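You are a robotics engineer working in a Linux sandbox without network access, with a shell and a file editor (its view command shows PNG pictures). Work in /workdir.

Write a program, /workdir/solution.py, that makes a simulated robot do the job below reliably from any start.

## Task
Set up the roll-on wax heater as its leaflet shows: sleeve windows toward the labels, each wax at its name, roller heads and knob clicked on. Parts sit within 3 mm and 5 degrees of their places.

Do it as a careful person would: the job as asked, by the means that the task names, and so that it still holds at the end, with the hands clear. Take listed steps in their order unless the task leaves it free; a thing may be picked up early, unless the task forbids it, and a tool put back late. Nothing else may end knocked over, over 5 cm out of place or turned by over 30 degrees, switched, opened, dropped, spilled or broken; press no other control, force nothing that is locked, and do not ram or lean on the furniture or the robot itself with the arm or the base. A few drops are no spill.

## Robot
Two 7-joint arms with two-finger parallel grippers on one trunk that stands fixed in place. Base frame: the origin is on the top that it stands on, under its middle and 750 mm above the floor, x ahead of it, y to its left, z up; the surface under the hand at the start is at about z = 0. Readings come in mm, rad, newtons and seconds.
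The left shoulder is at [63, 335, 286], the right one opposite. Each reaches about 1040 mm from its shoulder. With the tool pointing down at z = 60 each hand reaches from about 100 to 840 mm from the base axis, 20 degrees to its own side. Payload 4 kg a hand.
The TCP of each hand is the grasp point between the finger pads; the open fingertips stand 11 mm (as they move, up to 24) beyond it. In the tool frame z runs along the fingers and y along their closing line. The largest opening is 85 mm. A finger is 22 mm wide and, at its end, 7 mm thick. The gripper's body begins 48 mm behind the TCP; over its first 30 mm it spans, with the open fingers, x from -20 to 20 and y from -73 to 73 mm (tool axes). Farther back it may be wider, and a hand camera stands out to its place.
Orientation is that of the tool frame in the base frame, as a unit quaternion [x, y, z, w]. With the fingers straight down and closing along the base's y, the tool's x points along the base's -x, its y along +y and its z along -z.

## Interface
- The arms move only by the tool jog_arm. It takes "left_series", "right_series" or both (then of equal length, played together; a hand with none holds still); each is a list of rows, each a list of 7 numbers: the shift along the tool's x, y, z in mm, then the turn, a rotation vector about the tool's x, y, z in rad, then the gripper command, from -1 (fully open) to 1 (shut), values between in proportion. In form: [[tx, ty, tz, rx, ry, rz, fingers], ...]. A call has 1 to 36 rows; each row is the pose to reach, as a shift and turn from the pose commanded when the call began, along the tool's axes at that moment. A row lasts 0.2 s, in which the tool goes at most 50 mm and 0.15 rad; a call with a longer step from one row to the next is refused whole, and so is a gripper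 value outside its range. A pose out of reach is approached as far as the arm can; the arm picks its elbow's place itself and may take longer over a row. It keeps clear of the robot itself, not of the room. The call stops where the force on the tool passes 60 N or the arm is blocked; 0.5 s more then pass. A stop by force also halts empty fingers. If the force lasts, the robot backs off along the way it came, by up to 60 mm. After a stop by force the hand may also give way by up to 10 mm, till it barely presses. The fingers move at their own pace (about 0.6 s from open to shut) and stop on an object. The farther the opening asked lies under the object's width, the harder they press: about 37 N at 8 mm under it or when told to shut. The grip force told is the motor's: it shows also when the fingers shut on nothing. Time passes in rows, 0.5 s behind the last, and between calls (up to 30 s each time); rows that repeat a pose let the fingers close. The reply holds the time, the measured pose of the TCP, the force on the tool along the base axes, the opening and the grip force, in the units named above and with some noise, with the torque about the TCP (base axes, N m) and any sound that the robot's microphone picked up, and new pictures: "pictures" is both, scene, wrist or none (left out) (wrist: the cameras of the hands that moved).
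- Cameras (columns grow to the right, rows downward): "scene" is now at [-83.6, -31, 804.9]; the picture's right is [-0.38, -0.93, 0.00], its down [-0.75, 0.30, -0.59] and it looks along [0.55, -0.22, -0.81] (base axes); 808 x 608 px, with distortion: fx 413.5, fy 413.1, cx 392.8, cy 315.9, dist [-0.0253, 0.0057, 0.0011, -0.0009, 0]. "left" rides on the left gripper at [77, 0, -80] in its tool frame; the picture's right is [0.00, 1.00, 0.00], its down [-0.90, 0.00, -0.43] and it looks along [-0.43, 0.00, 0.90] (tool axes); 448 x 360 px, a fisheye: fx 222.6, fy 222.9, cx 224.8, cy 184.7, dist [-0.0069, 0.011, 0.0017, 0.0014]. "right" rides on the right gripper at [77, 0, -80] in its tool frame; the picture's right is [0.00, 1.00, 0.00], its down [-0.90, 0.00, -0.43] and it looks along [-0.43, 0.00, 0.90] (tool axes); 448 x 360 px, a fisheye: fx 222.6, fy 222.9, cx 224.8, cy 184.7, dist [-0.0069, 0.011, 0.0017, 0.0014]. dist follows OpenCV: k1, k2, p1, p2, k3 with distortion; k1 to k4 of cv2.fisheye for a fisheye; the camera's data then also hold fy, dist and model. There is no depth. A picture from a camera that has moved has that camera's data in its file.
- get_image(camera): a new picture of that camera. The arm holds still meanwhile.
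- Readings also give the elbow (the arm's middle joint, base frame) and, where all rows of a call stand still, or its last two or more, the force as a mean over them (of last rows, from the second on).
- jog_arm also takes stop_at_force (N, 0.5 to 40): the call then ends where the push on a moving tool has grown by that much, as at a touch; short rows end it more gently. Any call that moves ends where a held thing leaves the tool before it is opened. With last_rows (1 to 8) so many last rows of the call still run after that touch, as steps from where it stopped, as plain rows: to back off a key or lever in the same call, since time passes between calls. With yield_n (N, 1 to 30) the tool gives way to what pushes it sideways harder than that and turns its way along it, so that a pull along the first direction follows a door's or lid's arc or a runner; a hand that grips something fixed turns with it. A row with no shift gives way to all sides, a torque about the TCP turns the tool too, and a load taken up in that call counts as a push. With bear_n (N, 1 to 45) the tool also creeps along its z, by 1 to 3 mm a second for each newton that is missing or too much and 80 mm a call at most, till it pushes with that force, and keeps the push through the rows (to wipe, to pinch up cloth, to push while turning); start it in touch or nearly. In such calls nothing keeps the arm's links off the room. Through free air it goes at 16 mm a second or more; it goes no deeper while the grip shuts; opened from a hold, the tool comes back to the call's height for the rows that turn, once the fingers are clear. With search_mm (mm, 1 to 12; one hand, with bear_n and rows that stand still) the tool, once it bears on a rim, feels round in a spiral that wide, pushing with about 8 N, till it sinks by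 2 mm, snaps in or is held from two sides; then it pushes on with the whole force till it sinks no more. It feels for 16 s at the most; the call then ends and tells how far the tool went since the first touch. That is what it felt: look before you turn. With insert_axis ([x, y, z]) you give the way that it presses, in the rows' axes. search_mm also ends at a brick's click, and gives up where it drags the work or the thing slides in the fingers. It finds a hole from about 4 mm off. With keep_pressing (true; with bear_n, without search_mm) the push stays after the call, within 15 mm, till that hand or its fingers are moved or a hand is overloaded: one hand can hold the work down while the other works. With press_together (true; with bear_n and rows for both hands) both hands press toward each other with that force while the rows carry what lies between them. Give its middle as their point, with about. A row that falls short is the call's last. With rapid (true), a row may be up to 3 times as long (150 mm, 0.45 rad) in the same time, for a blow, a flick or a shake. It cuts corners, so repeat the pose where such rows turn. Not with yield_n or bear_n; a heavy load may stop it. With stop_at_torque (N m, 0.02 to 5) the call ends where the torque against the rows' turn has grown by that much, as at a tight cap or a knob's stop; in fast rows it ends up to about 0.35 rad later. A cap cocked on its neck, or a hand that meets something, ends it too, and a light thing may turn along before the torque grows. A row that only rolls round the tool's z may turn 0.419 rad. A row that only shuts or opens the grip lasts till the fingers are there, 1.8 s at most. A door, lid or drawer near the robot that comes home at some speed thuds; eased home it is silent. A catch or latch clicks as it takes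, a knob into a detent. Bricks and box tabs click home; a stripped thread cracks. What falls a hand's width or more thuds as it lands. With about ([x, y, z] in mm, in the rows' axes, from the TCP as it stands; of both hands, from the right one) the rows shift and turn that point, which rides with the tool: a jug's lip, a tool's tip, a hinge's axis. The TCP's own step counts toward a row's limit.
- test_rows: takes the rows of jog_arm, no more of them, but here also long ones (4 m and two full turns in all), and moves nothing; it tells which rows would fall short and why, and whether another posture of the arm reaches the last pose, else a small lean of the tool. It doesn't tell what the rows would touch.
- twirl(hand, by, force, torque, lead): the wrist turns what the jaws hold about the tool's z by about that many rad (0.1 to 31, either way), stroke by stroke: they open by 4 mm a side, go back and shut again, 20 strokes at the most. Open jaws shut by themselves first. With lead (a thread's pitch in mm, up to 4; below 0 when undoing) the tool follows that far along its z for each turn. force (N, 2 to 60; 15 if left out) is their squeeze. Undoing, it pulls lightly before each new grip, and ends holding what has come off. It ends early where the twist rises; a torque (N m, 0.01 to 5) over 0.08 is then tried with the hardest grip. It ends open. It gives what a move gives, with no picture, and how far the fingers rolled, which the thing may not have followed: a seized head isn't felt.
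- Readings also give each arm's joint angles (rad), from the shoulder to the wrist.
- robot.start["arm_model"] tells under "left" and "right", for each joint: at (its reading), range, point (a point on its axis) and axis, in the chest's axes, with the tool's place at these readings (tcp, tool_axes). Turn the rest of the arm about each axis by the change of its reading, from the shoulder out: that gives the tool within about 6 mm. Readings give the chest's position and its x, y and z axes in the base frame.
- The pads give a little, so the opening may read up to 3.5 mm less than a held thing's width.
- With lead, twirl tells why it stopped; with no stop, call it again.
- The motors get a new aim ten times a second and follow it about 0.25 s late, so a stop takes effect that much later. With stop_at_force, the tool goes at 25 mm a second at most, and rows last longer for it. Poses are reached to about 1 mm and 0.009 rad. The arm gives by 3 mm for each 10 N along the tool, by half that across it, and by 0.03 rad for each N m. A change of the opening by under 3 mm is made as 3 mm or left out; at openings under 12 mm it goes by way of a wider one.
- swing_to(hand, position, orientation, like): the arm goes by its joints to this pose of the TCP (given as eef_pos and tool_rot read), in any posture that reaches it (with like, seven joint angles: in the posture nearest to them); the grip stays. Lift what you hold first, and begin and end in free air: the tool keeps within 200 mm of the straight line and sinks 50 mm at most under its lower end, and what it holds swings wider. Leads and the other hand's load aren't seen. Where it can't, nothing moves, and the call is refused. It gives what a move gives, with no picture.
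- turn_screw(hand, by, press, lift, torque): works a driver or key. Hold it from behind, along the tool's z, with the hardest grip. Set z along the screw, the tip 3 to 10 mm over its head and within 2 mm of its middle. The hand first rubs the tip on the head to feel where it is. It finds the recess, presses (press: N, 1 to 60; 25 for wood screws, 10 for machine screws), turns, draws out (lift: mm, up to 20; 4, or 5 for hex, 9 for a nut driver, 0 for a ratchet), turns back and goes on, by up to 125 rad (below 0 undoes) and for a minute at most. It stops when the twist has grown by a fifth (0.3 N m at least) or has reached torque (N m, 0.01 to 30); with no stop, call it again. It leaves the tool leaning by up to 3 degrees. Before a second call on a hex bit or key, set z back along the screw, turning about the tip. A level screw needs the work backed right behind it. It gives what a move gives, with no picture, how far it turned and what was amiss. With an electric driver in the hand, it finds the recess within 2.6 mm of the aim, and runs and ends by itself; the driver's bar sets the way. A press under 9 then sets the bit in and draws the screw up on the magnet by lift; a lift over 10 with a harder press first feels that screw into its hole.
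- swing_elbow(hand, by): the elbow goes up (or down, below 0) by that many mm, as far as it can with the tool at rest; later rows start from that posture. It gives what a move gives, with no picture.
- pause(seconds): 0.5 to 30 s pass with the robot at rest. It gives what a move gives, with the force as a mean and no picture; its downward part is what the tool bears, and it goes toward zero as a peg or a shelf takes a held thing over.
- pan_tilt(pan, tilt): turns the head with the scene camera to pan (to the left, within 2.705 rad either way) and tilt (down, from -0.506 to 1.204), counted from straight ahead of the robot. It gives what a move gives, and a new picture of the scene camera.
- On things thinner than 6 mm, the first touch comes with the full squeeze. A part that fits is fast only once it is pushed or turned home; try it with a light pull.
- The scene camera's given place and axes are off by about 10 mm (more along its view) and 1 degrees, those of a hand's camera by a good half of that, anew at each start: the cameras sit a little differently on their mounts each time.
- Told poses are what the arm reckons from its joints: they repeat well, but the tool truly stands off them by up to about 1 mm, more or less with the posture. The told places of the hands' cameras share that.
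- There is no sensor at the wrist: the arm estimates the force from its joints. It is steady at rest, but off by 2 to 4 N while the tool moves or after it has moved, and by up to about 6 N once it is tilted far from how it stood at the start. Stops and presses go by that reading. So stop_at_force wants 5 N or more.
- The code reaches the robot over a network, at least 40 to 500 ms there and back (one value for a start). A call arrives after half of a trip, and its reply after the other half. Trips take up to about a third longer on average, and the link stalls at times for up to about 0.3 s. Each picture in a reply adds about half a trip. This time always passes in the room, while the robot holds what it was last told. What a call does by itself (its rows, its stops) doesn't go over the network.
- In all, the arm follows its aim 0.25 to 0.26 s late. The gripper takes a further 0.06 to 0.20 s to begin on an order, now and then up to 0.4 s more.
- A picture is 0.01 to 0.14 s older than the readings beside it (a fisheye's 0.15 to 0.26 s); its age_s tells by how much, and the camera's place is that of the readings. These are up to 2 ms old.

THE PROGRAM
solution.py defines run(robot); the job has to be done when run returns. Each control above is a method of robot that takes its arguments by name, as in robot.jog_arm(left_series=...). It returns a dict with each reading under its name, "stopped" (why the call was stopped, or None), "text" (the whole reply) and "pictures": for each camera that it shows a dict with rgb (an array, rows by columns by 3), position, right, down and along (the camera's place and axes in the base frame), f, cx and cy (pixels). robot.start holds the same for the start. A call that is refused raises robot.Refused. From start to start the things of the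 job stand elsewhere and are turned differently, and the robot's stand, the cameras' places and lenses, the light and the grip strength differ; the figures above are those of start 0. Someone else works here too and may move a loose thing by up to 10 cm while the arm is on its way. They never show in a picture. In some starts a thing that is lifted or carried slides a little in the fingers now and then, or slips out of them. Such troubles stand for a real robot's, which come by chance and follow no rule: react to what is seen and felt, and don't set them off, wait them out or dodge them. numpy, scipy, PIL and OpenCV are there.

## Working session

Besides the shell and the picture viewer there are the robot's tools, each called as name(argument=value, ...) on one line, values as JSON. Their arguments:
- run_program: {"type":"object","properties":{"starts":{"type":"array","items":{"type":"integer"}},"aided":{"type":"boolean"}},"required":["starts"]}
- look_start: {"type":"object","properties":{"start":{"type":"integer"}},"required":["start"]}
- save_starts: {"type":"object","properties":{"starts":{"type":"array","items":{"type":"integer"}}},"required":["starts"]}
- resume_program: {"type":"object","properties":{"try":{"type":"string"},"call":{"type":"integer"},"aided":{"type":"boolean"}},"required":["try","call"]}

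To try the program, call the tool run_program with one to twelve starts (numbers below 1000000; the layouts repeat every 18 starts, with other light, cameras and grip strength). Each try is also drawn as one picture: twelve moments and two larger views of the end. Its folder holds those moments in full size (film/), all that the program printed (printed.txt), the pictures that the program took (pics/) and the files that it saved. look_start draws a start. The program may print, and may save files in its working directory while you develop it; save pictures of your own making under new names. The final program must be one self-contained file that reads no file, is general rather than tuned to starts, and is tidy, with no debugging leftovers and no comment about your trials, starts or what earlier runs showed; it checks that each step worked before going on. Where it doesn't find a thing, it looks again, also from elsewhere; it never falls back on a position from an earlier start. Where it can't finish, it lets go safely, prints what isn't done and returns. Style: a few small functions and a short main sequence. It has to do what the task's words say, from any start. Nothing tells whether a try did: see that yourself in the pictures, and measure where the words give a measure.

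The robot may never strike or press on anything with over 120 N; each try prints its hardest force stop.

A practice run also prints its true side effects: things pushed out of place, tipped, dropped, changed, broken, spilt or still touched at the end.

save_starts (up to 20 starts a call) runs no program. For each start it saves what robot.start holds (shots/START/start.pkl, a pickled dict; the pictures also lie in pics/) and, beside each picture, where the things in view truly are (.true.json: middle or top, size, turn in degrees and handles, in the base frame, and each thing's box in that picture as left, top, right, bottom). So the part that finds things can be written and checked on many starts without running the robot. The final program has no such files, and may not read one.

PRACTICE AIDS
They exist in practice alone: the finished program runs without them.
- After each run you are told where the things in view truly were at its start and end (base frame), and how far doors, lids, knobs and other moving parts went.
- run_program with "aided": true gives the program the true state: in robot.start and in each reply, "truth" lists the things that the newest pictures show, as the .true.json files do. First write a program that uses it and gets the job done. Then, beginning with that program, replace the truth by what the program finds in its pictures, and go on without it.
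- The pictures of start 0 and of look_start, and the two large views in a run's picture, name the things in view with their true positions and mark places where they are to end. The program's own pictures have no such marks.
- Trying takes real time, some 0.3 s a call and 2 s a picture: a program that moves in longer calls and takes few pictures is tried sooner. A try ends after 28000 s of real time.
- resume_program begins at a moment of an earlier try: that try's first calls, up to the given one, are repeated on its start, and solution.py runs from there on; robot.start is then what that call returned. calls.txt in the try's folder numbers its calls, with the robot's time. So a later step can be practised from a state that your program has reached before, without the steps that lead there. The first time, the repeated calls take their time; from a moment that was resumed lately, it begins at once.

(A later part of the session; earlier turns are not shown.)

View /workdir/tmp/a.png

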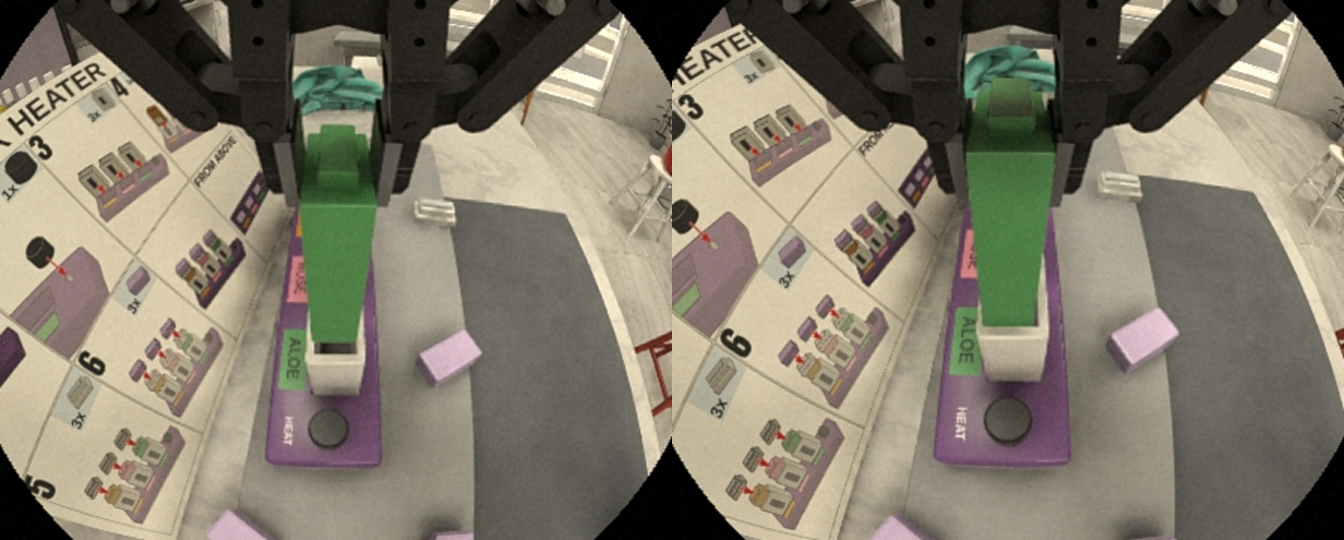

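```bash
cd /workdir && wc -l src/*.py && cat src/a_geometry.py src/b_shapes.py
```

```text
   97 src/a_geometry.py
  119 src/b_shapes.py
  298 src/c_vision.py
  157 src/d_arm.py
  281 src/e_bench.py
  153 src/f_plan.py
  325 src/g_job.py
 1430 total
"""Sets up the roll-on wax heater in the leaflet's order: knob, sleeves, cartridges, heads, covers.

Every thing is a small solid model whose edges are fitted to the hand cameras' pictures.
Lengths are in mm, angles in rad; a pose is a 4 x 4 matrix in the base frame.
"""
from collections import namedtuple
from functools import cache, cached_property
from itertools import permutations, product

import cv2
import numpy as np
from numpy.linalg import inv, norm
from scipy.optimize import least_squares
from scipy.spatial.transform import Rotation

X, Y, Z = np.eye(3)
PI = np.pi
NOTHING = np.empty((0, 4, 4))


class Trouble(Exception):
    """A step did not work; the message says what was seen or felt."""


# ---------------------------------------------------------------- geometry

def unit(v):
    return v / np.maximum(norm(v, axis=-1, keepdims=True), 1e-9)


def dot(a, b):
    return np.sum(a * b, axis=-1)


def pose(shift=(0, 0, 0), turn=(0, 0, 0)):
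    """One pose, or an array of them, from shifts and rotation vectors."""
    shift, turn = np.broadcast_arrays(np.array(shift, float), np.array(turn, float))
    T = np.tile(np.eye(4), shift.shape[:-1] + (1, 1))
    T[..., :3, :3] = Rotation.from_rotvec(turn.reshape(-1, 3).copy()).as_matrix().reshape(shift.shape + (3,))
    T[..., :3, 3] = shift
    return T


def frame(x, y, z, origin):
    """The pose (or poses) with these axes and this origin."""
    top = np.stack(np.broadcast_arrays(x, y, z, origin), -1)
    return np.concatenate([top, np.broadcast_to([0., 0, 0, 1], top.shape[:-2] + (1, 4))], -2)


def between(A, B):
    """The shift and turn that lead from pose A to pose B, in A's axes."""
    T = inv(A) @ B
    return np.concatenate([T[..., :3, 3], Rotation.from_matrix(T[..., :3, :3]).as_rotvec()], -1)


def place(T, points):
    return points @ T[:3, :3].T + T[:3, 3]


def raised(T, by):
    return pose(np.multiply.outer(by, Z)) @ T


def block(xs, ys, zs):
    """A box between these bounds, as the matrix that maps the cube -1..1 onto it."""
    bounds = np.sort(np.array([xs, ys, zs], float))
    return frame(*np.diag(bounds[:, 1] - bounds[:, 0]) / 2, bounds.mean(1))


def grown(blocks, by):
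    out = blocks.copy()
    out[..., :3, :3] *= np.maximum(1 + by / norm(out[..., :3, :3], axis=-2, keepdims=True), .01)
    return out


def clearance(moving, fixed, enough=30):
    """For each row of moving blocks, a lower bound of its distance from the fixed blocks."""
    span = abs(moving[..., :3, :3]).sum(-1)[:, :, None] + abs(fixed[:, :3, :3]).sum(-1)
    apart = (abs(moving[:, :, None, :3, 3] - fixed[:, :3, 3]) - span).max(-1)
    row, i, j = np.nonzero(apart < enough)
    a, b = moving[row, i, :3].swapaxes(1, 2), fixed[j, :3].swapaxes(1, 2)
    crossed = np.cross(a[:, :3, None], b[:, None, :3]).reshape(-1, 9, 3) + 1e-4 * Z
    axes = unit(np.concatenate([a[:, :3], b[:, :3], crossed], 1)).swapaxes(1, 2)
    gaps = abs((a[:, 3:] - b[:, 3:]) @ axes)[:, 0] - abs(a[:, :3] @ axes).sum(1) - abs(b[:, :3] @ axes).sum(1)
    least = np.full(len(moving), float(enough))
    np.minimum.at(least, row, gaps.max(1))
    return least


def crossed_by(points, eye, blocks):
    """Which of the blocks (rows) lie between each point (columns) and the eye."""
    into = inv(blocks)
    start = points @ into[:, :3, :3].swapaxes(1, 2) + into[:, None, :3, 3]
    way = (into[:, :3, :3] @ eye + into[:, :3, 3])[:, None] - start + 1e-9
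    low, high = (-1 - start) / way, (1 - start) / way
    return np.minimum(np.maximum(low, high).min(2), 1) > np.maximum(np.minimum(low, high).max(2), 0)


# ---------------------------------------------------------------- models of the things

HUES = {"honey": (37, 20, .16), "rose": (340, 24, .13), "aloe": (128, 28, .13), "violet": (278, 30, .07),
        "teal": (172, 18, .25)}         # hue and its tolerance in degrees, least saturation
COLOURS = [*HUES, "wax", "grey", "ink", "dark"]         # "dark" means darker than what lies around it
FRONT, BACK, UNDER = pose(turn=PI / 2 * X), pose(turn=-PI / 2 * X), pose(turn=PI * X)
WAXES = ("honey", "rose", "aloe")
POCKETS = (-105, -20, 65)               # along the dock; the labels lie before them
BOARD_TOP = 8.


def rectangle(length, width, x=0, y=0):
    return np.array([(-1, -1), (1, -1), (1, 1), (-1, 1)]) * (length / 2, width / 2) + (x, y)


def circle(diameter, x=0, y=0):
    angles = np.arange(16) * PI / 8
    return np.c_[np.cos(angles), np.sin(angles)] * diameter / 2 / np.cos(PI / 16) + (x, y)


def prism(outline, low, high, colour, chamfer=0., at=np.eye(4)):
    """The edges and the block of a solid; where low equals high, the edges of a flat patch."""
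    corners = np.c_[outline, np.zeros(len(outline))]
    ahead = np.roll(corners, -1, 0)
    outward = unit(np.cross(ahead - corners, Z))
    style, edges = "patch" if low == high else "sharp" if len(outline) == 4 else "round", []
    for a, b, out, before in zip(corners, ahead, outward, np.roll(outward, 1, 0)):
        edges.append((a + high * Z, b + high * Z, Z, out))
        if low < high:
            edges += [(a + low * Z, b + low * Z, -Z, out), (a + low * Z, a + high * Z, before, out)]
    edges = [(*place(at, np.array([a, b])), at[:3, :3] @ m, at[:3, :3] @ n, chamfer, style, COLOURS.index(colour))
             for a, b, m, n in edges]
    return edges, at @ block(*zip(outline.min(0), outline.max(0)), (low, high)) if low < high else None


class Shape:
    """A thing's solid blocks, and points sampled along its edges. Its origin is the middle of its foot."""

    def __init__(self, spacing, *pieces):
        rows, blocks = [], []
        for edges, solid in pieces:
            blocks += [] if solid is None else [solid]
            for a, b, m, n, chamfer, style, colour in edges:
                length, inset = norm(b - a), 1 + chamfer
                count = max(int(length / spacing), 1)
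                rows += [(a + unit(b - a) * (inset + (length - 2 * inset) * (k + .5) / count), unit(b - a), m, n,
                          chamfer, style, colour, len(blocks) - 1) for k in range(count)]
        (self.points, self.along, self.face, self.other_face, self.chamfer, self.style, self.colour,
         self.owner) = map(np.array, zip(*rows))
        self.blocks = np.array(blocks)
        self.middle = self.blocks[0, :3, 3]
        self.size = 2 * norm(self.blocks[0, :3, :3], axis=0)

    def outline(self, eye):
        """The edge points as they look from the eye, the way into their faces, their slack, and which show."""
        sight = unit(eye - self.points)
        a, b = dot(sight, self.face), dot(sight, self.other_face)
        patch, swap = self.style == "patch", ((b > a) & (self.style != "patch"))[:, None]
        shown, averted = np.where(swap, self.other_face, self.face), np.where(swap, self.face, self.other_face)
        crease = (np.minimum(a, b) > 0) & ~patch
        wide = self.chamfer > .012 * norm(eye - self.points, axis=1)    # such a chamfer shows as two lines
        share = np.where(crease, np.where(wide, np.arange(len(a)) % 2, .5), a + b > 0)[:, None]
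        points = self.points - self.chamfer[:, None] * (share * shown + (1 - share) * averted)
        smooth = self.style == "round"
        shows = np.where(smooth, a * b < 0, dot(sight, shown) > .15)
        return points, np.where(smooth[:, None], -shown, -averted), self.chamfer * crease * np.where(wide, .15, .6), shows


def cartridge(wax):
    return Shape(5, prism(rectangle(50, 26), 0, 102, wax, .7),
                 prism(rectangle(36, 34, 0, 50), 13, 13, "grey", at=FRONT),
                 prism(rectangle(36, 34, 0, -50), 13, 13, "grey", at=BACK),
                 prism(rectangle(35.5, 13.5), 102, 110, wax))


SHEET = pose(turn=np.radians(62) * X)   # the leaflet's face; on it, the rows (from, to, height) of print and of paper
PRINTED = [(-195, -60, 288), (-40, 105, 288), (-190, -115, 194), (-95, -35, 168), (15, 85, 178), (115, 185, 175),
           (120, 170, 208), (-185, -115, 38), (-85, -15, 36), (15, 85, 62), (115, 190, 65)]
BLANK = [(-190, -110, 232), (-90, -10, 234), (10, 190, 238), (-190, -120, 158), (10, 90, 148), (110, 190, 148),
         (-170, -50, 112), (10, 190, 112), (-190, 0, 10), (10, 90, 24), (110, 190, 28)]
SHAPES = {
    "dock": Shape(6, prism(rectangle(310, 90), 0, 36, "violet", 3),
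                  *(prism(rectangle(63, 39, x, 8), 36, 36, "dark") for x in POCKETS),
                  *(prism(rectangle(56, 22, x, -27), 36.2, 36.2, "wax") for x in POCKETS)),
    "board": Shape(20, prism(rectangle(760, 200), 0, BOARD_TOP, "grey")),
    "leaflet": Shape(99, prism(rectangle(436, 312, 0, 150), -100, 8, "grey", at=SHEET),
                     prism(rectangle(436, 210, 0, 97), 0, 10, "grey")),
    "knob": Shape(2.8, prism(circle(29.6), 0, 16.5, "dark"), prism(circle(26), 19, 19, "grey"),
                  prism(rectangle(6, 6), 0, 0, "dark", at=UNDER)),
    "sleeve": Shape(5, prism(rectangle(62, 38), 0, 88, "grey", 3), prism(rectangle(51, 27), 88, 88, "dark"),
                    prism(rectangle(18, 42, 0, 52), 19, 19, "dark", at=FRONT)),
    **{wax: cartridge(wax) for wax in WAXES},
    "head": Shape(4, prism(rectangle(56, 32), 0, 12, "grey", 1.8),
                  prism(rectangle(36.5, 14.5), 0, 0, "dark", at=UNDER),
                  prism(rectangle(48, 22), 12, 22, "grey"),
                  prism(circle(12, 0, 23), -22, 22, "grey", at=frame(Y, Z, X, 0 * X))),
    "cover": Shape(4, prism(rectangle(56, 32), 0, 24, "violet", 2.2), prism(rectangle(49, 23), 0, 0, "dark", at=UNDER)),
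}
PARTS = [kind for kind in SHAPES if kind not in ("dock", "board", "leaflet")]
RESTS = [0 * X, PI / 2 * X, PI / 2 * Y]                 # standing, on the broad side, on the narrow side


class Thing:
    """Something on the table: its kind, where it is, and the views that show it there."""

    def __init__(self, kind, where, views=(), score=0.):
        self.kind, self.shape, self.pose, self.views = kind, SHAPES[kind], where, list(views)
        self.score = score              # how well the views bear it out; 0 once it is lost
        self.holders = []               # what it was put into

    @property
    def blocks(self):
        return self.pose @ self.shape.blocks

    @property
    def middle(self):
        return place(self.pose, self.shape.middle)
```

```bash
cd /workdir && cat src/c_vision.py
```

```text
# ---------------------------------------------------------------- seeing

NEUTRAL = .4                            # the support of an edge that tells neither for nor against a model


def ramp(value, low, high):
    return np.clip((value - low) / (high - low), 0, 1)


class View:
    """A picture with its camera; for a hand camera also the arm, whose fingers hide a part of it."""

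    def __init__(self, picture, arm=None):
        self.picture, self.arm = picture, arm
        self.told = frame(*(np.array(picture[key], float) for key in ("right", "down", "along", "position")))
        self.fingers = NOTHING
        if arm:
            self.fingers = arm.pose @ grown(hand_blocks(arm.gap, fingertip(arm.gap))[:9], 1)

    @property
    def pose(self):
        return self.told @ self.arm.mount if self.arm else self.told

    @cached_property
    def image(self):
        """The picture, smoothed, with its greys made neutral and its brightness made alike."""
        rgb = cv2.GaussianBlur(self.picture["rgb"].astype(np.float32), (0, 0), .6)
        greys = rgb[(rgb.min(2) > 60) & (rgb.max(2) < 245) & (rgb.min(2) > .72 * rgb.max(2))]
        return rgb / (np.median(greys / greys.mean(1, keepdims=True), 0) * np.percentile(greys, 75)).astype(np.float32)

    @cached_property
    def colours(self):
        """How well each pixel suits each of the COLOURS; glare suits any light colour in part."""
        hue, saturation, value = cv2.split(cv2.cvtColor(cv2.GaussianBlur(self.image, (0, 0), .7), cv2.COLOR_RGB2HSV))
        glare = ramp(self.picture["rgb"].min(2), 235, 250)
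        tints = [ramp(abs((hue - middle + 180) % 360 - 180), 1.3 * spread, .8 * spread) * ramp(value, .1, .2)
                 * ramp(saturation, .6 * least, 1.4 * least) for middle, spread, least in HUES.values()]
        grey = np.maximum(1 - np.max(tints, 0), glare)
        pale = value * (1 - saturation)
        ink = ramp(pale / (cv2.morphologyEx(pale, cv2.MORPH_CLOSE, np.ones((31, 31))) + .01), .88, .6)
        tints = np.maximum([*tints, np.max(tints[:len(WAXES)], 0)], .7 * glare)
        return (255 * np.array([*tints, grey, ink, np.ones_like(grey)])).astype(np.uint8)

    def project(self, points):
        """Pixel coordinates of points in the base frame."""
        lens, T = self.picture, self.pose
        x, y, z = np.moveaxis((points - T[:3, 3]) @ T[:3, :3], -1, 0)
        side, k = np.hypot(x, y) + 1e-9, lens["dist"]
        if lens["model"] == "fisheye":
            angle = np.arctan2(side, z)
            scale = angle * np.polyval([*k[::-1], 1], angle ** 2) / side
        else:
            slope = side / np.maximum(z, .5 * side)
            scale = slope * np.polyval([k[1], k[0], 1], slope ** 2) / side
        return np.stack([lens["f"] * scale * x + lens["cx"], lens["fy"] * scale * y + lens["cy"]], -1)

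    def sees(self, points, blockers):
        """Which points are in the picture with neither the fingers nor a blocker before them."""
        pixels, (rows, columns) = self.project(points), self.image.shape[:2]
        off_middle = abs(pixels - (columns / 2, rows / 2))
        inside = (off_middle < (columns / 2 - 5, rows / 2 - 5)).all(1) & (norm(off_middle, axis=1) < .49 * columns)
        eye, blockers = self.pose[:3, 3], np.concatenate([self.fingers, blockers])
        way, to_block = points.mean(0) - eye, blockers[:, :3, 3] - eye
        off_line = norm(to_block - np.clip(to_block @ way / (way @ way), 0, 1)[:, None] * way, axis=1)
        near = off_line < norm(blockers[:, :3, :3], axis=(1, 2)) + norm(points - points.mean(0), axis=1).max()
        return inside & ~crossed_by(points, eye, blockers[near]).any(0)


def match_edges(view, shape, T, reach, blockers):
    """Looks for the model's edges within reach pixels of where they should be.

    Gives for each edge point that shows: its place, the pixels that it moves across its edge for
    each mm, whether it bounds a flat patch, the offset of the edge found, a weight for fitting,
    and the support (0 to 1) for it.
    """
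    eye = place(inv(T), view.pose[:3, 3])
    points, inward, slack, shows = shape.outline(eye)
    others = np.arange(len(shape.blocks))[:, None] != shape.owner
    shows &= ~(crossed_by(points, eye, grown(shape.blocks, -1)) & others).any(0)
    points = place(T, points)
    shows &= view.sees(points, blockers)
    if not shows.any():
        return np.empty((0, 3)), np.empty((0, 3)), *np.empty((4, 0))
    points, colour = points[shows], shape.colour[shows]
    pixels = view.project(points)
    jacobian = (view.project(points[:, None] + .1 * np.eye(3)) - pixels[:, None]) / .1
    along, inward = (np.einsum("nk,nkp->np", v[shows] @ T[:3, :3].T, jacobian) for v in (shape.along, inward))
    along = unit(along)
    across = along[:, ::-1] * (1, -1)
    across *= np.where(dot(across, inward) > 0, -1, 1)[:, None]

    steps = np.arange(-2 * reach - 6, 2 * reach + 5) / 2
    line = pixels[:, None] + steps[:, None] * across[:, None]
    left, middle, right = (cv2.remap(view.image, (line + k * along[:, None]).astype(np.float32), None, cv2.INTER_CUBIC)
                           for k in (-1.2, 0, 1.2))
    profile = (left + middle + right) / 3
    rise = profile[:, 6:] - profile[:, 4:-2]
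    slope, skew = norm(rise, axis=2), norm(right - left, axis=2)[:, 5:-1] / 2.4
    column, row = np.clip(line[:, 1:-5].round().astype(int), 0, np.array(view.image.shape[1::-1]) - 1).transpose(2, 0, 1)
    suits = view.colours[colour[:, None], row, column] / 255 * ((colour != COLOURS.index("dark"))[:, None] | (rise.sum(2) > 0))
    quality = (suits * slope ** 2 / (slope ** 2 + 2 * skew ** 2 + .04 ** 2))[:, 1:-1]
    quality *= (slope[:, 1:-1] >= slope[:, 2:]) & (slope[:, 1:-1] > slope[:, :-2])
    steps, each = steps[6:-2], np.arange(len(points))
    best = np.argmax(quality * slope[:, 1:-1] ** .3 * np.exp(-.8 * (steps / reach) ** 2), 1)
    a, b, c = (slope[each, best + k] for k in range(3))
    offset = steps[best] + np.clip(.25 * (a - c) / np.minimum(a - 2 * b + c, -1e-6), -.25, .25)

    gain = np.einsum("nkp,np->nk", jacobian, across)
    spread = .5 ** 2 + (slack[shows] * norm(gain, axis=1)) ** 2
    weight = quality[each, best] ** 2 * np.minimum(b / .1, 1) / (spread + offset ** 2 * (2 / reach) ** 2) / 4
    support = quality[each, best] * np.exp(-offset ** 2 / (2 * spread + 1.5))
    support[(view.picture["rgb"][row, column].min((1, 2)) > 245)] = NEUTRAL
    return points, gain, shape.style[shows] == "patch", offset, weight, support


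def normal_equations(matches, T):
    """Least squares for the shift and turn of the frame T that would carry the points onto their edges.

    Blur makes light shapes look larger and dark ones smaller, so rims and patches may each swell a little.
    """
    points, gain, patch, offset, weight, _ = (np.concatenate(column) for column in zip(*matches))
    rows = np.c_[gain @ T[:3, :3], np.cross(points - T[:3, 3], gain) @ T[:3, :3], patch, 1 - patch]
    matrix, pull = rows.T @ (rows * weight[:, None]), rows.T @ (weight * offset)
    share = matrix[:6, 6:] @ inv(matrix[6:, 6:] + np.eye(2) / .3 ** 2)
    return matrix[:6, :6] - share @ matrix[6:, :6], pull[:6] - share @ pull[6:]


def fit(shape, T, views, blockers, doubt, reaches=(5, 4, 3, 2, 2, 1.5, 1.5), axes=None):
    """Refines a pose; doubt says how far it may be off along and about the axes (the base's by default).

    Gives the pose and the support of every edge point that shows.
    """
    start = frame(*(np.eye(4) if axes is None else axes)[:3, :3].T, place(T, shape.middle))
    now, attached, firmness = start, inv(start) @ T, 1 / np.array(doubt, float) ** 2
    for reach in reaches:
        matches = [match_edges(view, shape, now @ attached, reach, blockers) for view in views]
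        matrix, pull = normal_equations(matches, now)
        step = np.linalg.solve(matrix + np.diag(firmness), pull + firmness * between(now, start))
        now = now @ pose(step[:3], step[3:])
    return now @ attached, np.concatenate([match[-1] for match in matches])


def score(support):
    """The share of a model's edges that the pictures bear out; little where few of them show."""
    return support.sum() / (len(support) + 6)


class Plan:
    """Views redrawn as level maps at any height: what lies at that height agrees among them."""
    CELL, PAD = 2.5, 44

    def __init__(self, views, middle, radius, blockers):
        self.views, self.blockers, self.layers, self.pooled = views, blockers, {}, {}
        count = int(2 * radius / self.CELL / 8) + 1
        self.size, self.corner = 8 * count, np.array(middle[:2]) - radius
        nodes = (8 * np.arange(count) + 3.5) * self.CELL
        self.nodes = np.stack(np.meshgrid(nodes, nodes), -1) + self.corner

    def layer(self, height):
        """Maps of the edges (as vectors at twice their normal's angle) and of the colours."""
        if height not in self.layers:
            points = np.dstack([self.nodes, np.full(self.nodes.shape[:2], height)])
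            total = np.zeros((self.size, self.size, 2 + len(COLOURS)), np.float32)
            for view in self.views:
                sight = view.pose[:3, 3] - points
                weight = view.sees(points.reshape(-1, 3), self.blockers).reshape(points.shape[:2])
                weight = weight * ramp(unit(sight)[..., 2], .4, .8) * (400 / norm(sight, axis=2).clip(300)) ** 2
                weight, pixels = (cv2.resize(np.float32(m), total.shape[:2]) for m in (weight, view.project(points)))
                image = cv2.remap(view.image, pixels, None, cv2.INTER_LINEAR)
                dx, dy = (cv2.Sobel(image, -1, *order, scale=1 / 8) for order in ((1, 0), (0, 1)))
                xx, yy, xy = (cv2.transform(m, np.ones((1, 3))) for m in (dx * dx, dy * dy, dx * dy))
                tints = [cv2.remap(m, pixels, None, cv2.INTER_LINEAR) / np.float32(255) for m in view.colours]
                total += cv2.merge([m * weight for m in (*(np.array([xx - yy, 2 * xy]) / (xx + yy + .05 ** 2)), *tints)])
            self.layers[height] = np.float16(total / (total[..., -1:] + .15)).transpose(2, 0, 1)
        return self.layers[height]

    def sums(self, points, channels, weights, pool):
        """For each shift on the level, the weighted sum of the layers' channels at the shifted points."""
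        size, total = self.size // pool, 0
        stride = 2 if pool == 1 else 1
        for (x, y, z), channel, weight in zip(points, channels, weights):
            key = round(z / 6 / pool) * 6 * pool, channel, pool
            if key not in self.pooled:
                shrunk = cv2.resize(np.float32(self.layer(key[0])[channel]), (size, size), interpolation=cv2.INTER_AREA)
                self.pooled[key] = np.pad(shrunk, self.PAD)
            column, row = (round(v / self.CELL / pool) + self.PAD for v in (x, y))
            total = total + float(weight) * self.pooled[key][row:row + size:stride, column:column + size:stride]
        return total

    def summits(self, merits, yaws, least, count):
        """The poses at the highest summits of maps of merit, one map for each yaw."""
        best, turn = np.max(merits, 0), np.argmax(merits, 0)
        rows, columns = np.nonzero((best == cv2.dilate(best, np.ones((7, 7)))) & (best > least))
        cell = self.CELL * (self.size // len(best))
        spots = np.c_[columns, rows] * cell + (cell > 2 * self.CELL) * (cell - self.CELL) / 2 + self.corner
        return [pose((*spots[i], 0), yaws[turn[rows[i], columns[i]]] * Z) for i in np.argsort(-best[rows, columns])[:count]]

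    def peaks(self, shape, rest, count):
        """The likeliest poses of a shape that lies as in the pose rest, shifted and turned on the level."""
        points, inward, _, shows = shape.outline(place(inv(rest), 1e4 * Z))
        points, inward, along = place(rest, points), inward @ rest[:3, :3].T, shape.along @ rest[:3, :3].T
        keep = np.flatnonzero(shows & (abs(along[:, 2]) < .1))
        keep = keep[::len(keep) // 70 + 1]
        pool, ones = 1 if shape.size.max() < 200 else 4, np.ones(len(keep), int)
        yaws = np.arange(0, 2 * PI if pool > 1 else PI, min(6 * pool / shape.size.max(), .14))
        merits = []
        for yaw in yaws:
            on_edge, within = (place(pose(turn=yaw * Z), p[keep]) for p in (points, points + 4 * inward))
            doubled = 2 * (yaw + np.arctan2(along[keep, 1], along[keep, 0]))
            edges = self.sums(on_edge, 0 * ones, -np.cos(doubled), pool) + self.sums(on_edge, ones, -np.sin(doubled), pool)
            merits.append(edges * self.sums(within, 2 + shape.colour[keep], ones, pool))
        return [T @ rest for T in self.summits(merits, yaws, .04 * len(keep) ** 2, count)]

    def leaflet(self):
        """The leaflet's pose, told by the pattern of its print; None where that does not show."""
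        points = place(SHEET, np.array([(x, y, 0) for a, b, y in PRINTED + BLANK for x in np.linspace(a, b, 4)]))
        weights = np.repeat([1, -2], len(points) // 2) * 2 / len(points)
        yaws, ink = np.arange(0, 2 * PI, .03), [2 + COLOURS.index("ink")] * len(points)
        merits = [self.sums(place(pose(turn=yaw * Z), points), ink, weights, 4) for yaw in yaws]
        return next(iter(self.summits(merits, yaws, .24, 1)), None)


def resting(shape, turn, ground):
    """The pose of a shape that is turned so and rests on the ground, its middle over the origin."""
    T = pose(turn=turn) @ pose(-shape.middle)
    return raised(T, ground - place(T, shape.points)[:, 2].min())


def calibrate(arm, dock, views, blockers):
    """Finds from views of the dock how the hand camera sits on its mount, and with that the dock's pose."""
    arm_error = np.diag([.3, .3, .3, .001, .001, .001]) ** 2
    for reaches in ((8, 6, 5, 4, 3, 2, 2, 1.5), (3, 2, 1.5, 1.5)):
        sightings = []
        for view in views:
            T, support = fit(dock.shape, dock.pose, [view], blockers, (10, 10, 10, .03, .03, .03), reaches)
            if score(support) > .45 and support.sum() > 50:
                matrix, _ = normal_equations([match_edges(view, dock.shape, T, 1.5, blockers)], T)
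                sightings.append((view.told, inv(view.pose) @ T, np.linalg.cholesky(inv(inv(matrix + .001 * np.eye(6)) + arm_error)).T))
        if len(sightings) < 3:
            raise Trouble(f"the {arm.side} camera shows the dock too poorly")

        def misfit(x):
            mount, where = pose(x[:3], x[3:6]), dock.pose @ pose(x[6:9], x[9:])
            return np.r_[x[:3] / 4, x[3:6] / .01, (where[2, 3] - BOARD_TOP) / .7, where[:2, 2] / .003,
                         np.ravel([root @ between(told @ mount @ seen, where) for told, seen, root in sightings])]

        x = least_squares(misfit, np.zeros(12), x_scale=np.tile([1, 1, 1, .003, .003, .003], 2)).x
        arm.mount, dock.pose = pose(x[:3], x[3:6]), dock.pose @ pose(x[6:9], x[9:])
    dock.views = views


def best_views(views, thing, blockers, count=4):
    """The nearest views that show most of a thing."""
    points = place(thing.pose, thing.shape.points[::9])
    showing = [view for view in views if view.sees(points, blockers).mean() > .6]
    return sorted(showing, key=lambda view: norm(view.pose[:3, 3] - thing.middle))[:count]


def merit(fitted):
    return np.sum(fitted[1] - NEUTRAL)


def settle(thing, views, blockers):
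    """Fits a part to the views every way round, and keeps the way that they bear out best."""
    shape, doubt = thing.shape, (8, 8, 6 if len(views) > 1 else 1, .2, .2, .2)
    T, _ = fit(shape, thing.pose, views, blockers, doubt)
    turns = (0 * X, PI * X, PI * Y, PI * Z) if thing.kind == "sleeve" else (0 * X, PI * X)
    ways = [T @ pose(shape.middle, turn) @ pose(-shape.middle) for turn in turns]
    thing.pose, support = max((fit(shape, way, views, blockers, doubt, (4, 3, 2, 1.5, 1.5)) for way in ways), key=merit)
    thing.views, thing.score = views, score(support)
    return thing


def lay_flat(thing, ground, blockers):
    """Takes a part to lie flat on the ground, unless its views clearly show that it does not."""
    shape, up = thing.shape, thing.pose[:3, abs(thing.pose[2, :3]).argmax()]
    if thing.kind == "knob" and abs(thing.pose[2, 2]) < .7:
        up = Z - thing.pose[:3, 2] * thing.pose[2, 2]
    turn = Rotation.align_vectors(Z, up * np.sign(up[2]))[0] * Rotation.from_matrix(thing.pose[:3, :3])
    flat = pose(thing.middle * (1, 1, 0)) @ resting(shape, turn.as_rotvec(), ground)
    flat, support = fit(shape, flat, thing.views, blockers, (5, 5, .3, .003, .003, .1))
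    if score(support) > thing.score - .04:
        thing.pose, thing.score = flat, max(thing.score, score(support))


def locate(plan, kinds, rests, ground):
    """Parts of these kinds that the plan's views seem to show lying in one of these ways, the surest first."""
    found = []
    for kind, turn in product(dict.fromkeys(kinds), rests):
        shape = SHAPES[kind]
        for T in plan.peaks(shape, resting(shape, turn, ground), 2 * kinds.count(kind) + 1):
            thing = Thing(kind, T)
            views = best_views(plan.views, thing, plan.blockers)
            if len(views) >= min(len(plan.views), 2):
                found.append(settle(thing, views, plan.blockers))
    return sorted(found, key=lambda thing: -thing.score)
```

```bash
cd /workdir && cat src/d_arm.py
```

```text
# ---------------------------------------------------------------- arms

DOWN = pose(turn=PI * Y)
EYE = np.array([77., 0, -80])           # the hand camera in the tool frame
GAZE = np.array([-.34, 0, .94])         # the middle of its picture's part that the fingers leave free
OPEN = 85.
TRUNK = np.array([*(pose(turn=k * PI / 8 * Z) @ block((-r, r), (-.2 * r, .2 * r), (0, top))
                    for k in range(8) for r, top in ((48, 52), (36, 100))),
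                  block((-112, 73), (-28, 28), (96, 126)),
                  pose((-12, 0, 110), -.17 * Y) @ block((-26, 26), (-22, 22), (0, 760)),
                  block((10, 110), (280, 380), (0, 340)), block((10, 110), (-380, -280), (0, 340))])


def fingertip(gap):
    """How far the fingertips stand beyond the TCP at this opening."""
    return np.sqrt(57 ** 2 - (gap / 2 - 5) ** 2) - 31.9


def hand_blocks(gap, tip):
    """The fingers, the gripper's body, the camera and the wrist, in the tool frame."""
    fingers = [block((-x, x), (side * gap / 2, side * (gap / 2 + y)), (tip - z0, tip - z1)) for side in (1, -1)
               for x, y, z0, z1 in ((11, 8, 0, 14), (11, 14, 14, 38), (15, 31, 42, 60), (20, 20, 40, 75))]
    return np.array(fingers + [block((-20, 20), (-70, 70), (-100, -48)), block((-40, 40), (-45, 45), (-170, -70)),
                               block((30, 96), (-25, 25), (-130, -72)), block((0, 92), (-48, 48), (-200, -130)),
                               block((-48, 48), (-48, 48), (-355, -170))])


def sweep(A, B, long_way=False):
    """Poses from A to B in steps that fit one row each; the roll goes the short or the long way round."""
    ends = []
    for T in (A, B):
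        lean = unit(np.cross(-Z, T[:3, 2])) * np.arccos(np.clip(-T[2, 2], -1, 1))
        level = pose(turn=-lean) @ T
        ends.append(np.r_[T[:3, 3], lean, np.arctan2(-level[1, 0], -level[0, 0])])
    change = ends[1] - ends[0]
    change[6] = (change[6] + PI) % (2 * PI) - PI
    change[6] -= long_way * np.copysign(2 * PI, change[6])
    count = int(max(norm(change[:3]) / 30, norm(change[3:]) / .1)) + 1
    steps = ends[0] + np.arange(1, count + 1)[:, None] / count * change
    return pose(steps[:, :3], steps[:, 3:6]) @ pose(turn=steps[:, 6:] * Z) @ DOWN


class Arm:
    """One arm: its last readings, what it can reach, and its moves."""

    def __init__(self, robot, side):
        self.robot, self.side = robot, side
        self.sign = 1 if side == "left" else -1
        self.shoulder = np.array([60., 330 * self.sign, 286])
        self.mount = np.eye(4)          # from the told place of the hand camera to its true one
        self.calibrated = self.parked = self.clicked = False
        self.asked_gap = OPEN
        self.load = None                # the thing in the fingers
        self.grip = None                # its pose in the tool frame
        self.read(robot.start)

    def read(self, reply):
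        self.reply = reply
        self.pose = pose(reply[self.side + "_eef_pos"], Rotation.from_quat(reply[self.side + "_tool_rot"]).as_rotvec())
        self.gap = reply[self.side + "_finger_gap"]
        if self.load:
            self.load.pose = self.pose @ self.grip
        return reply

    def posture(self, T):
        """With the elbow up: the wrist's and elbow's places, and the wrist's bend and roll."""
        wrist = T[..., :3, 3] - 309.5 * T[..., :3, 2]
        reach = norm(wrist - self.shoulder, axis=-1, keepdims=True)
        out = (wrist - self.shoulder) / reach
        along = np.clip((421 ** 2 - 314.5 ** 2 + reach ** 2) / (2 * reach), -421, 421)
        elbow = self.shoulder + out * along + unit(Z - out * out[..., 2:]) * np.sqrt(421 ** 2 - along ** 2)
        x, y, z = (dot(unit(wrist - elbow), T[..., :3, axis]) for axis in range(3))
        return wrist, elbow, np.arccos(np.clip(z, -1, 1)), np.arctan2(y, x)

    def strain(self, T):
        """How near a pose lies to the limits of the arm: 0 well within them, 1 at the first."""
        wrist, _, bend, roll = self.posture(T)
        out = wrist - self.shoulder
        return np.max([(norm(out, axis=-1) - 645) / 80, (345 - norm(out, axis=-1)) / 85,
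                       (230 - norm(out[..., :2], axis=-1)) / 90, (.6 - bend) / .4, (bend - 1.55) / .4,
                       (abs(roll) - 1.9) / .8, 0 * roll], 0)

    def aloft(self, T, height):
        """The pose lifted to this height, and drawn in as far as the arm's length asks for that."""
        T = raised(T, max(height - T[2, 3], 0))
        out = self.posture(T)[0] - self.shoulder
        excess = norm(out[:2]) - np.sqrt(max(712 ** 2 - out[2] ** 2, 0))
        return pose(-max(excess, 0) * unit(out * (1, 1, 0))) @ T

    def blocks(self, T, hand):
        """The hand's blocks and the two long links, at each of these poses."""
        wrist, elbow, _, _ = self.posture(T)
        side = unit(np.cross(Z, wrist - self.shoulder))
        links = [frame((b - a) / 2, 48 * side, 48 * unit(np.cross(b - a, side)), (a + b) / 2)
                 for a, b in ((elbow, wrist), (.55 * self.shoulder + .45 * elbow, elbow))]
        return np.concatenate([T[:, None] @ hand, np.stack(links, 1)], 1)

    def jog(self, path, gap=None, **options):
        """One call through these poses; returns why it was stopped, or None."""
        self.asked_gap = self.asked_gap if gap is None else gap
        rows = [[*row, 1 - 2 * self.asked_gap / OPEN] for row in between(self.pose, np.array(path)).tolist()]
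        self.parked = False
        reply = self.read(self.robot.jog_arm(**{self.side + "_series": rows}, **options))
        heard = str(reply.get("heard"))
        self.clicked = (self.clicked or "snap" in heard or "click" in heard) and "pop" not in heard
        if self.load and (self.gap < self.asked_gap + 2.5 or "left the tool" in str(reply["stopped"])):
            part, self.load, part.score = self.load, None, 0
            raise Trouble(f"the {part.kind} slipped out of the fingers")
        return reply["stopped"]

    def follow(self, path, gap=None):
        """Goes along a path through free air and comes to rest."""
        path = [*path, path[-1], path[-1]]
        for first in range(0, len(path), 30):
            stopped = self.jog(path[first:first + 30], gap)
            if stopped:
                raise Trouble(f"the {self.side} arm stopped on its way: {stopped}")
            if norm(self.pose[:3, 3] - path[first:first + 30][-1][:3, 3]) > 30:
                raise Trouble(f"the {self.side} arm fell short of its aim")
            self.raise_elbow()
        if norm(self.pose[:3, 3] - path[-1][:3, 3]) > 2:
            self.jog(sweep(self.pose, path[-1]))

    def feel(self, goal, force, step=4.):
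        """Goes straight toward a pose till something resists with this force; tells whether it did."""
        count = min(int(norm(goal[:3, 3] - self.pose[:3, 3]) / step) + 1, 36)
        change = np.arange(1, count + 1)[:, None] / count * between(self.pose, goal)
        if self.jog(self.pose @ pose(change[:, :3], change[:, 3:]), stop_at_force=force):
            return True
        if norm(goal[:3, 3] - self.pose[:3, 3]) > 2.5:
            self.jog([self.pose @ inv(goal) @ self.pose])               # takes back the push that is left
        return False

    def raise_elbow(self):
        sag = self.posture(self.pose)[1] - self.reply[self.side + "_elbow"]
        if norm(sag) > 70 and sag[2] > 5:
            self.read(self.robot.swing_elbow(hand=self.side, by=float(sag[2])))

    def look(self):
        return View(self.robot.get_image(camera=self.side)["pictures"][self.side], self)

    def park(self):
        """Lifts the hand clear and swings it aside, elbow up."""
        if self.parked:
            return
        self.jog(sweep(self.pose, self.aloft(self.pose, 400))[:36], None if self.load else OPEN)
        aside = pose(self.shoulder + (300, 200 * self.sign, 130), (self.sign * .6 + PI) * Z) @ DOWN
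        self.read(self.robot.swing_to(
            hand=self.side, position=aside[:3, 3].tolist(), like=[-.6, .1, 0, 1.6, 0, 1.4, 0],
            orientation=Rotation.from_matrix(aside[:3, :3]).as_quat().tolist()))
        self.parked = True

    def untwist(self):
        """Starts afresh from the side if the upper arm has rolled over, where it would soon meet its limits."""
        if abs(self.reply[self.side + "_joint angles"][2]) > 1.5:
            self.park()
```

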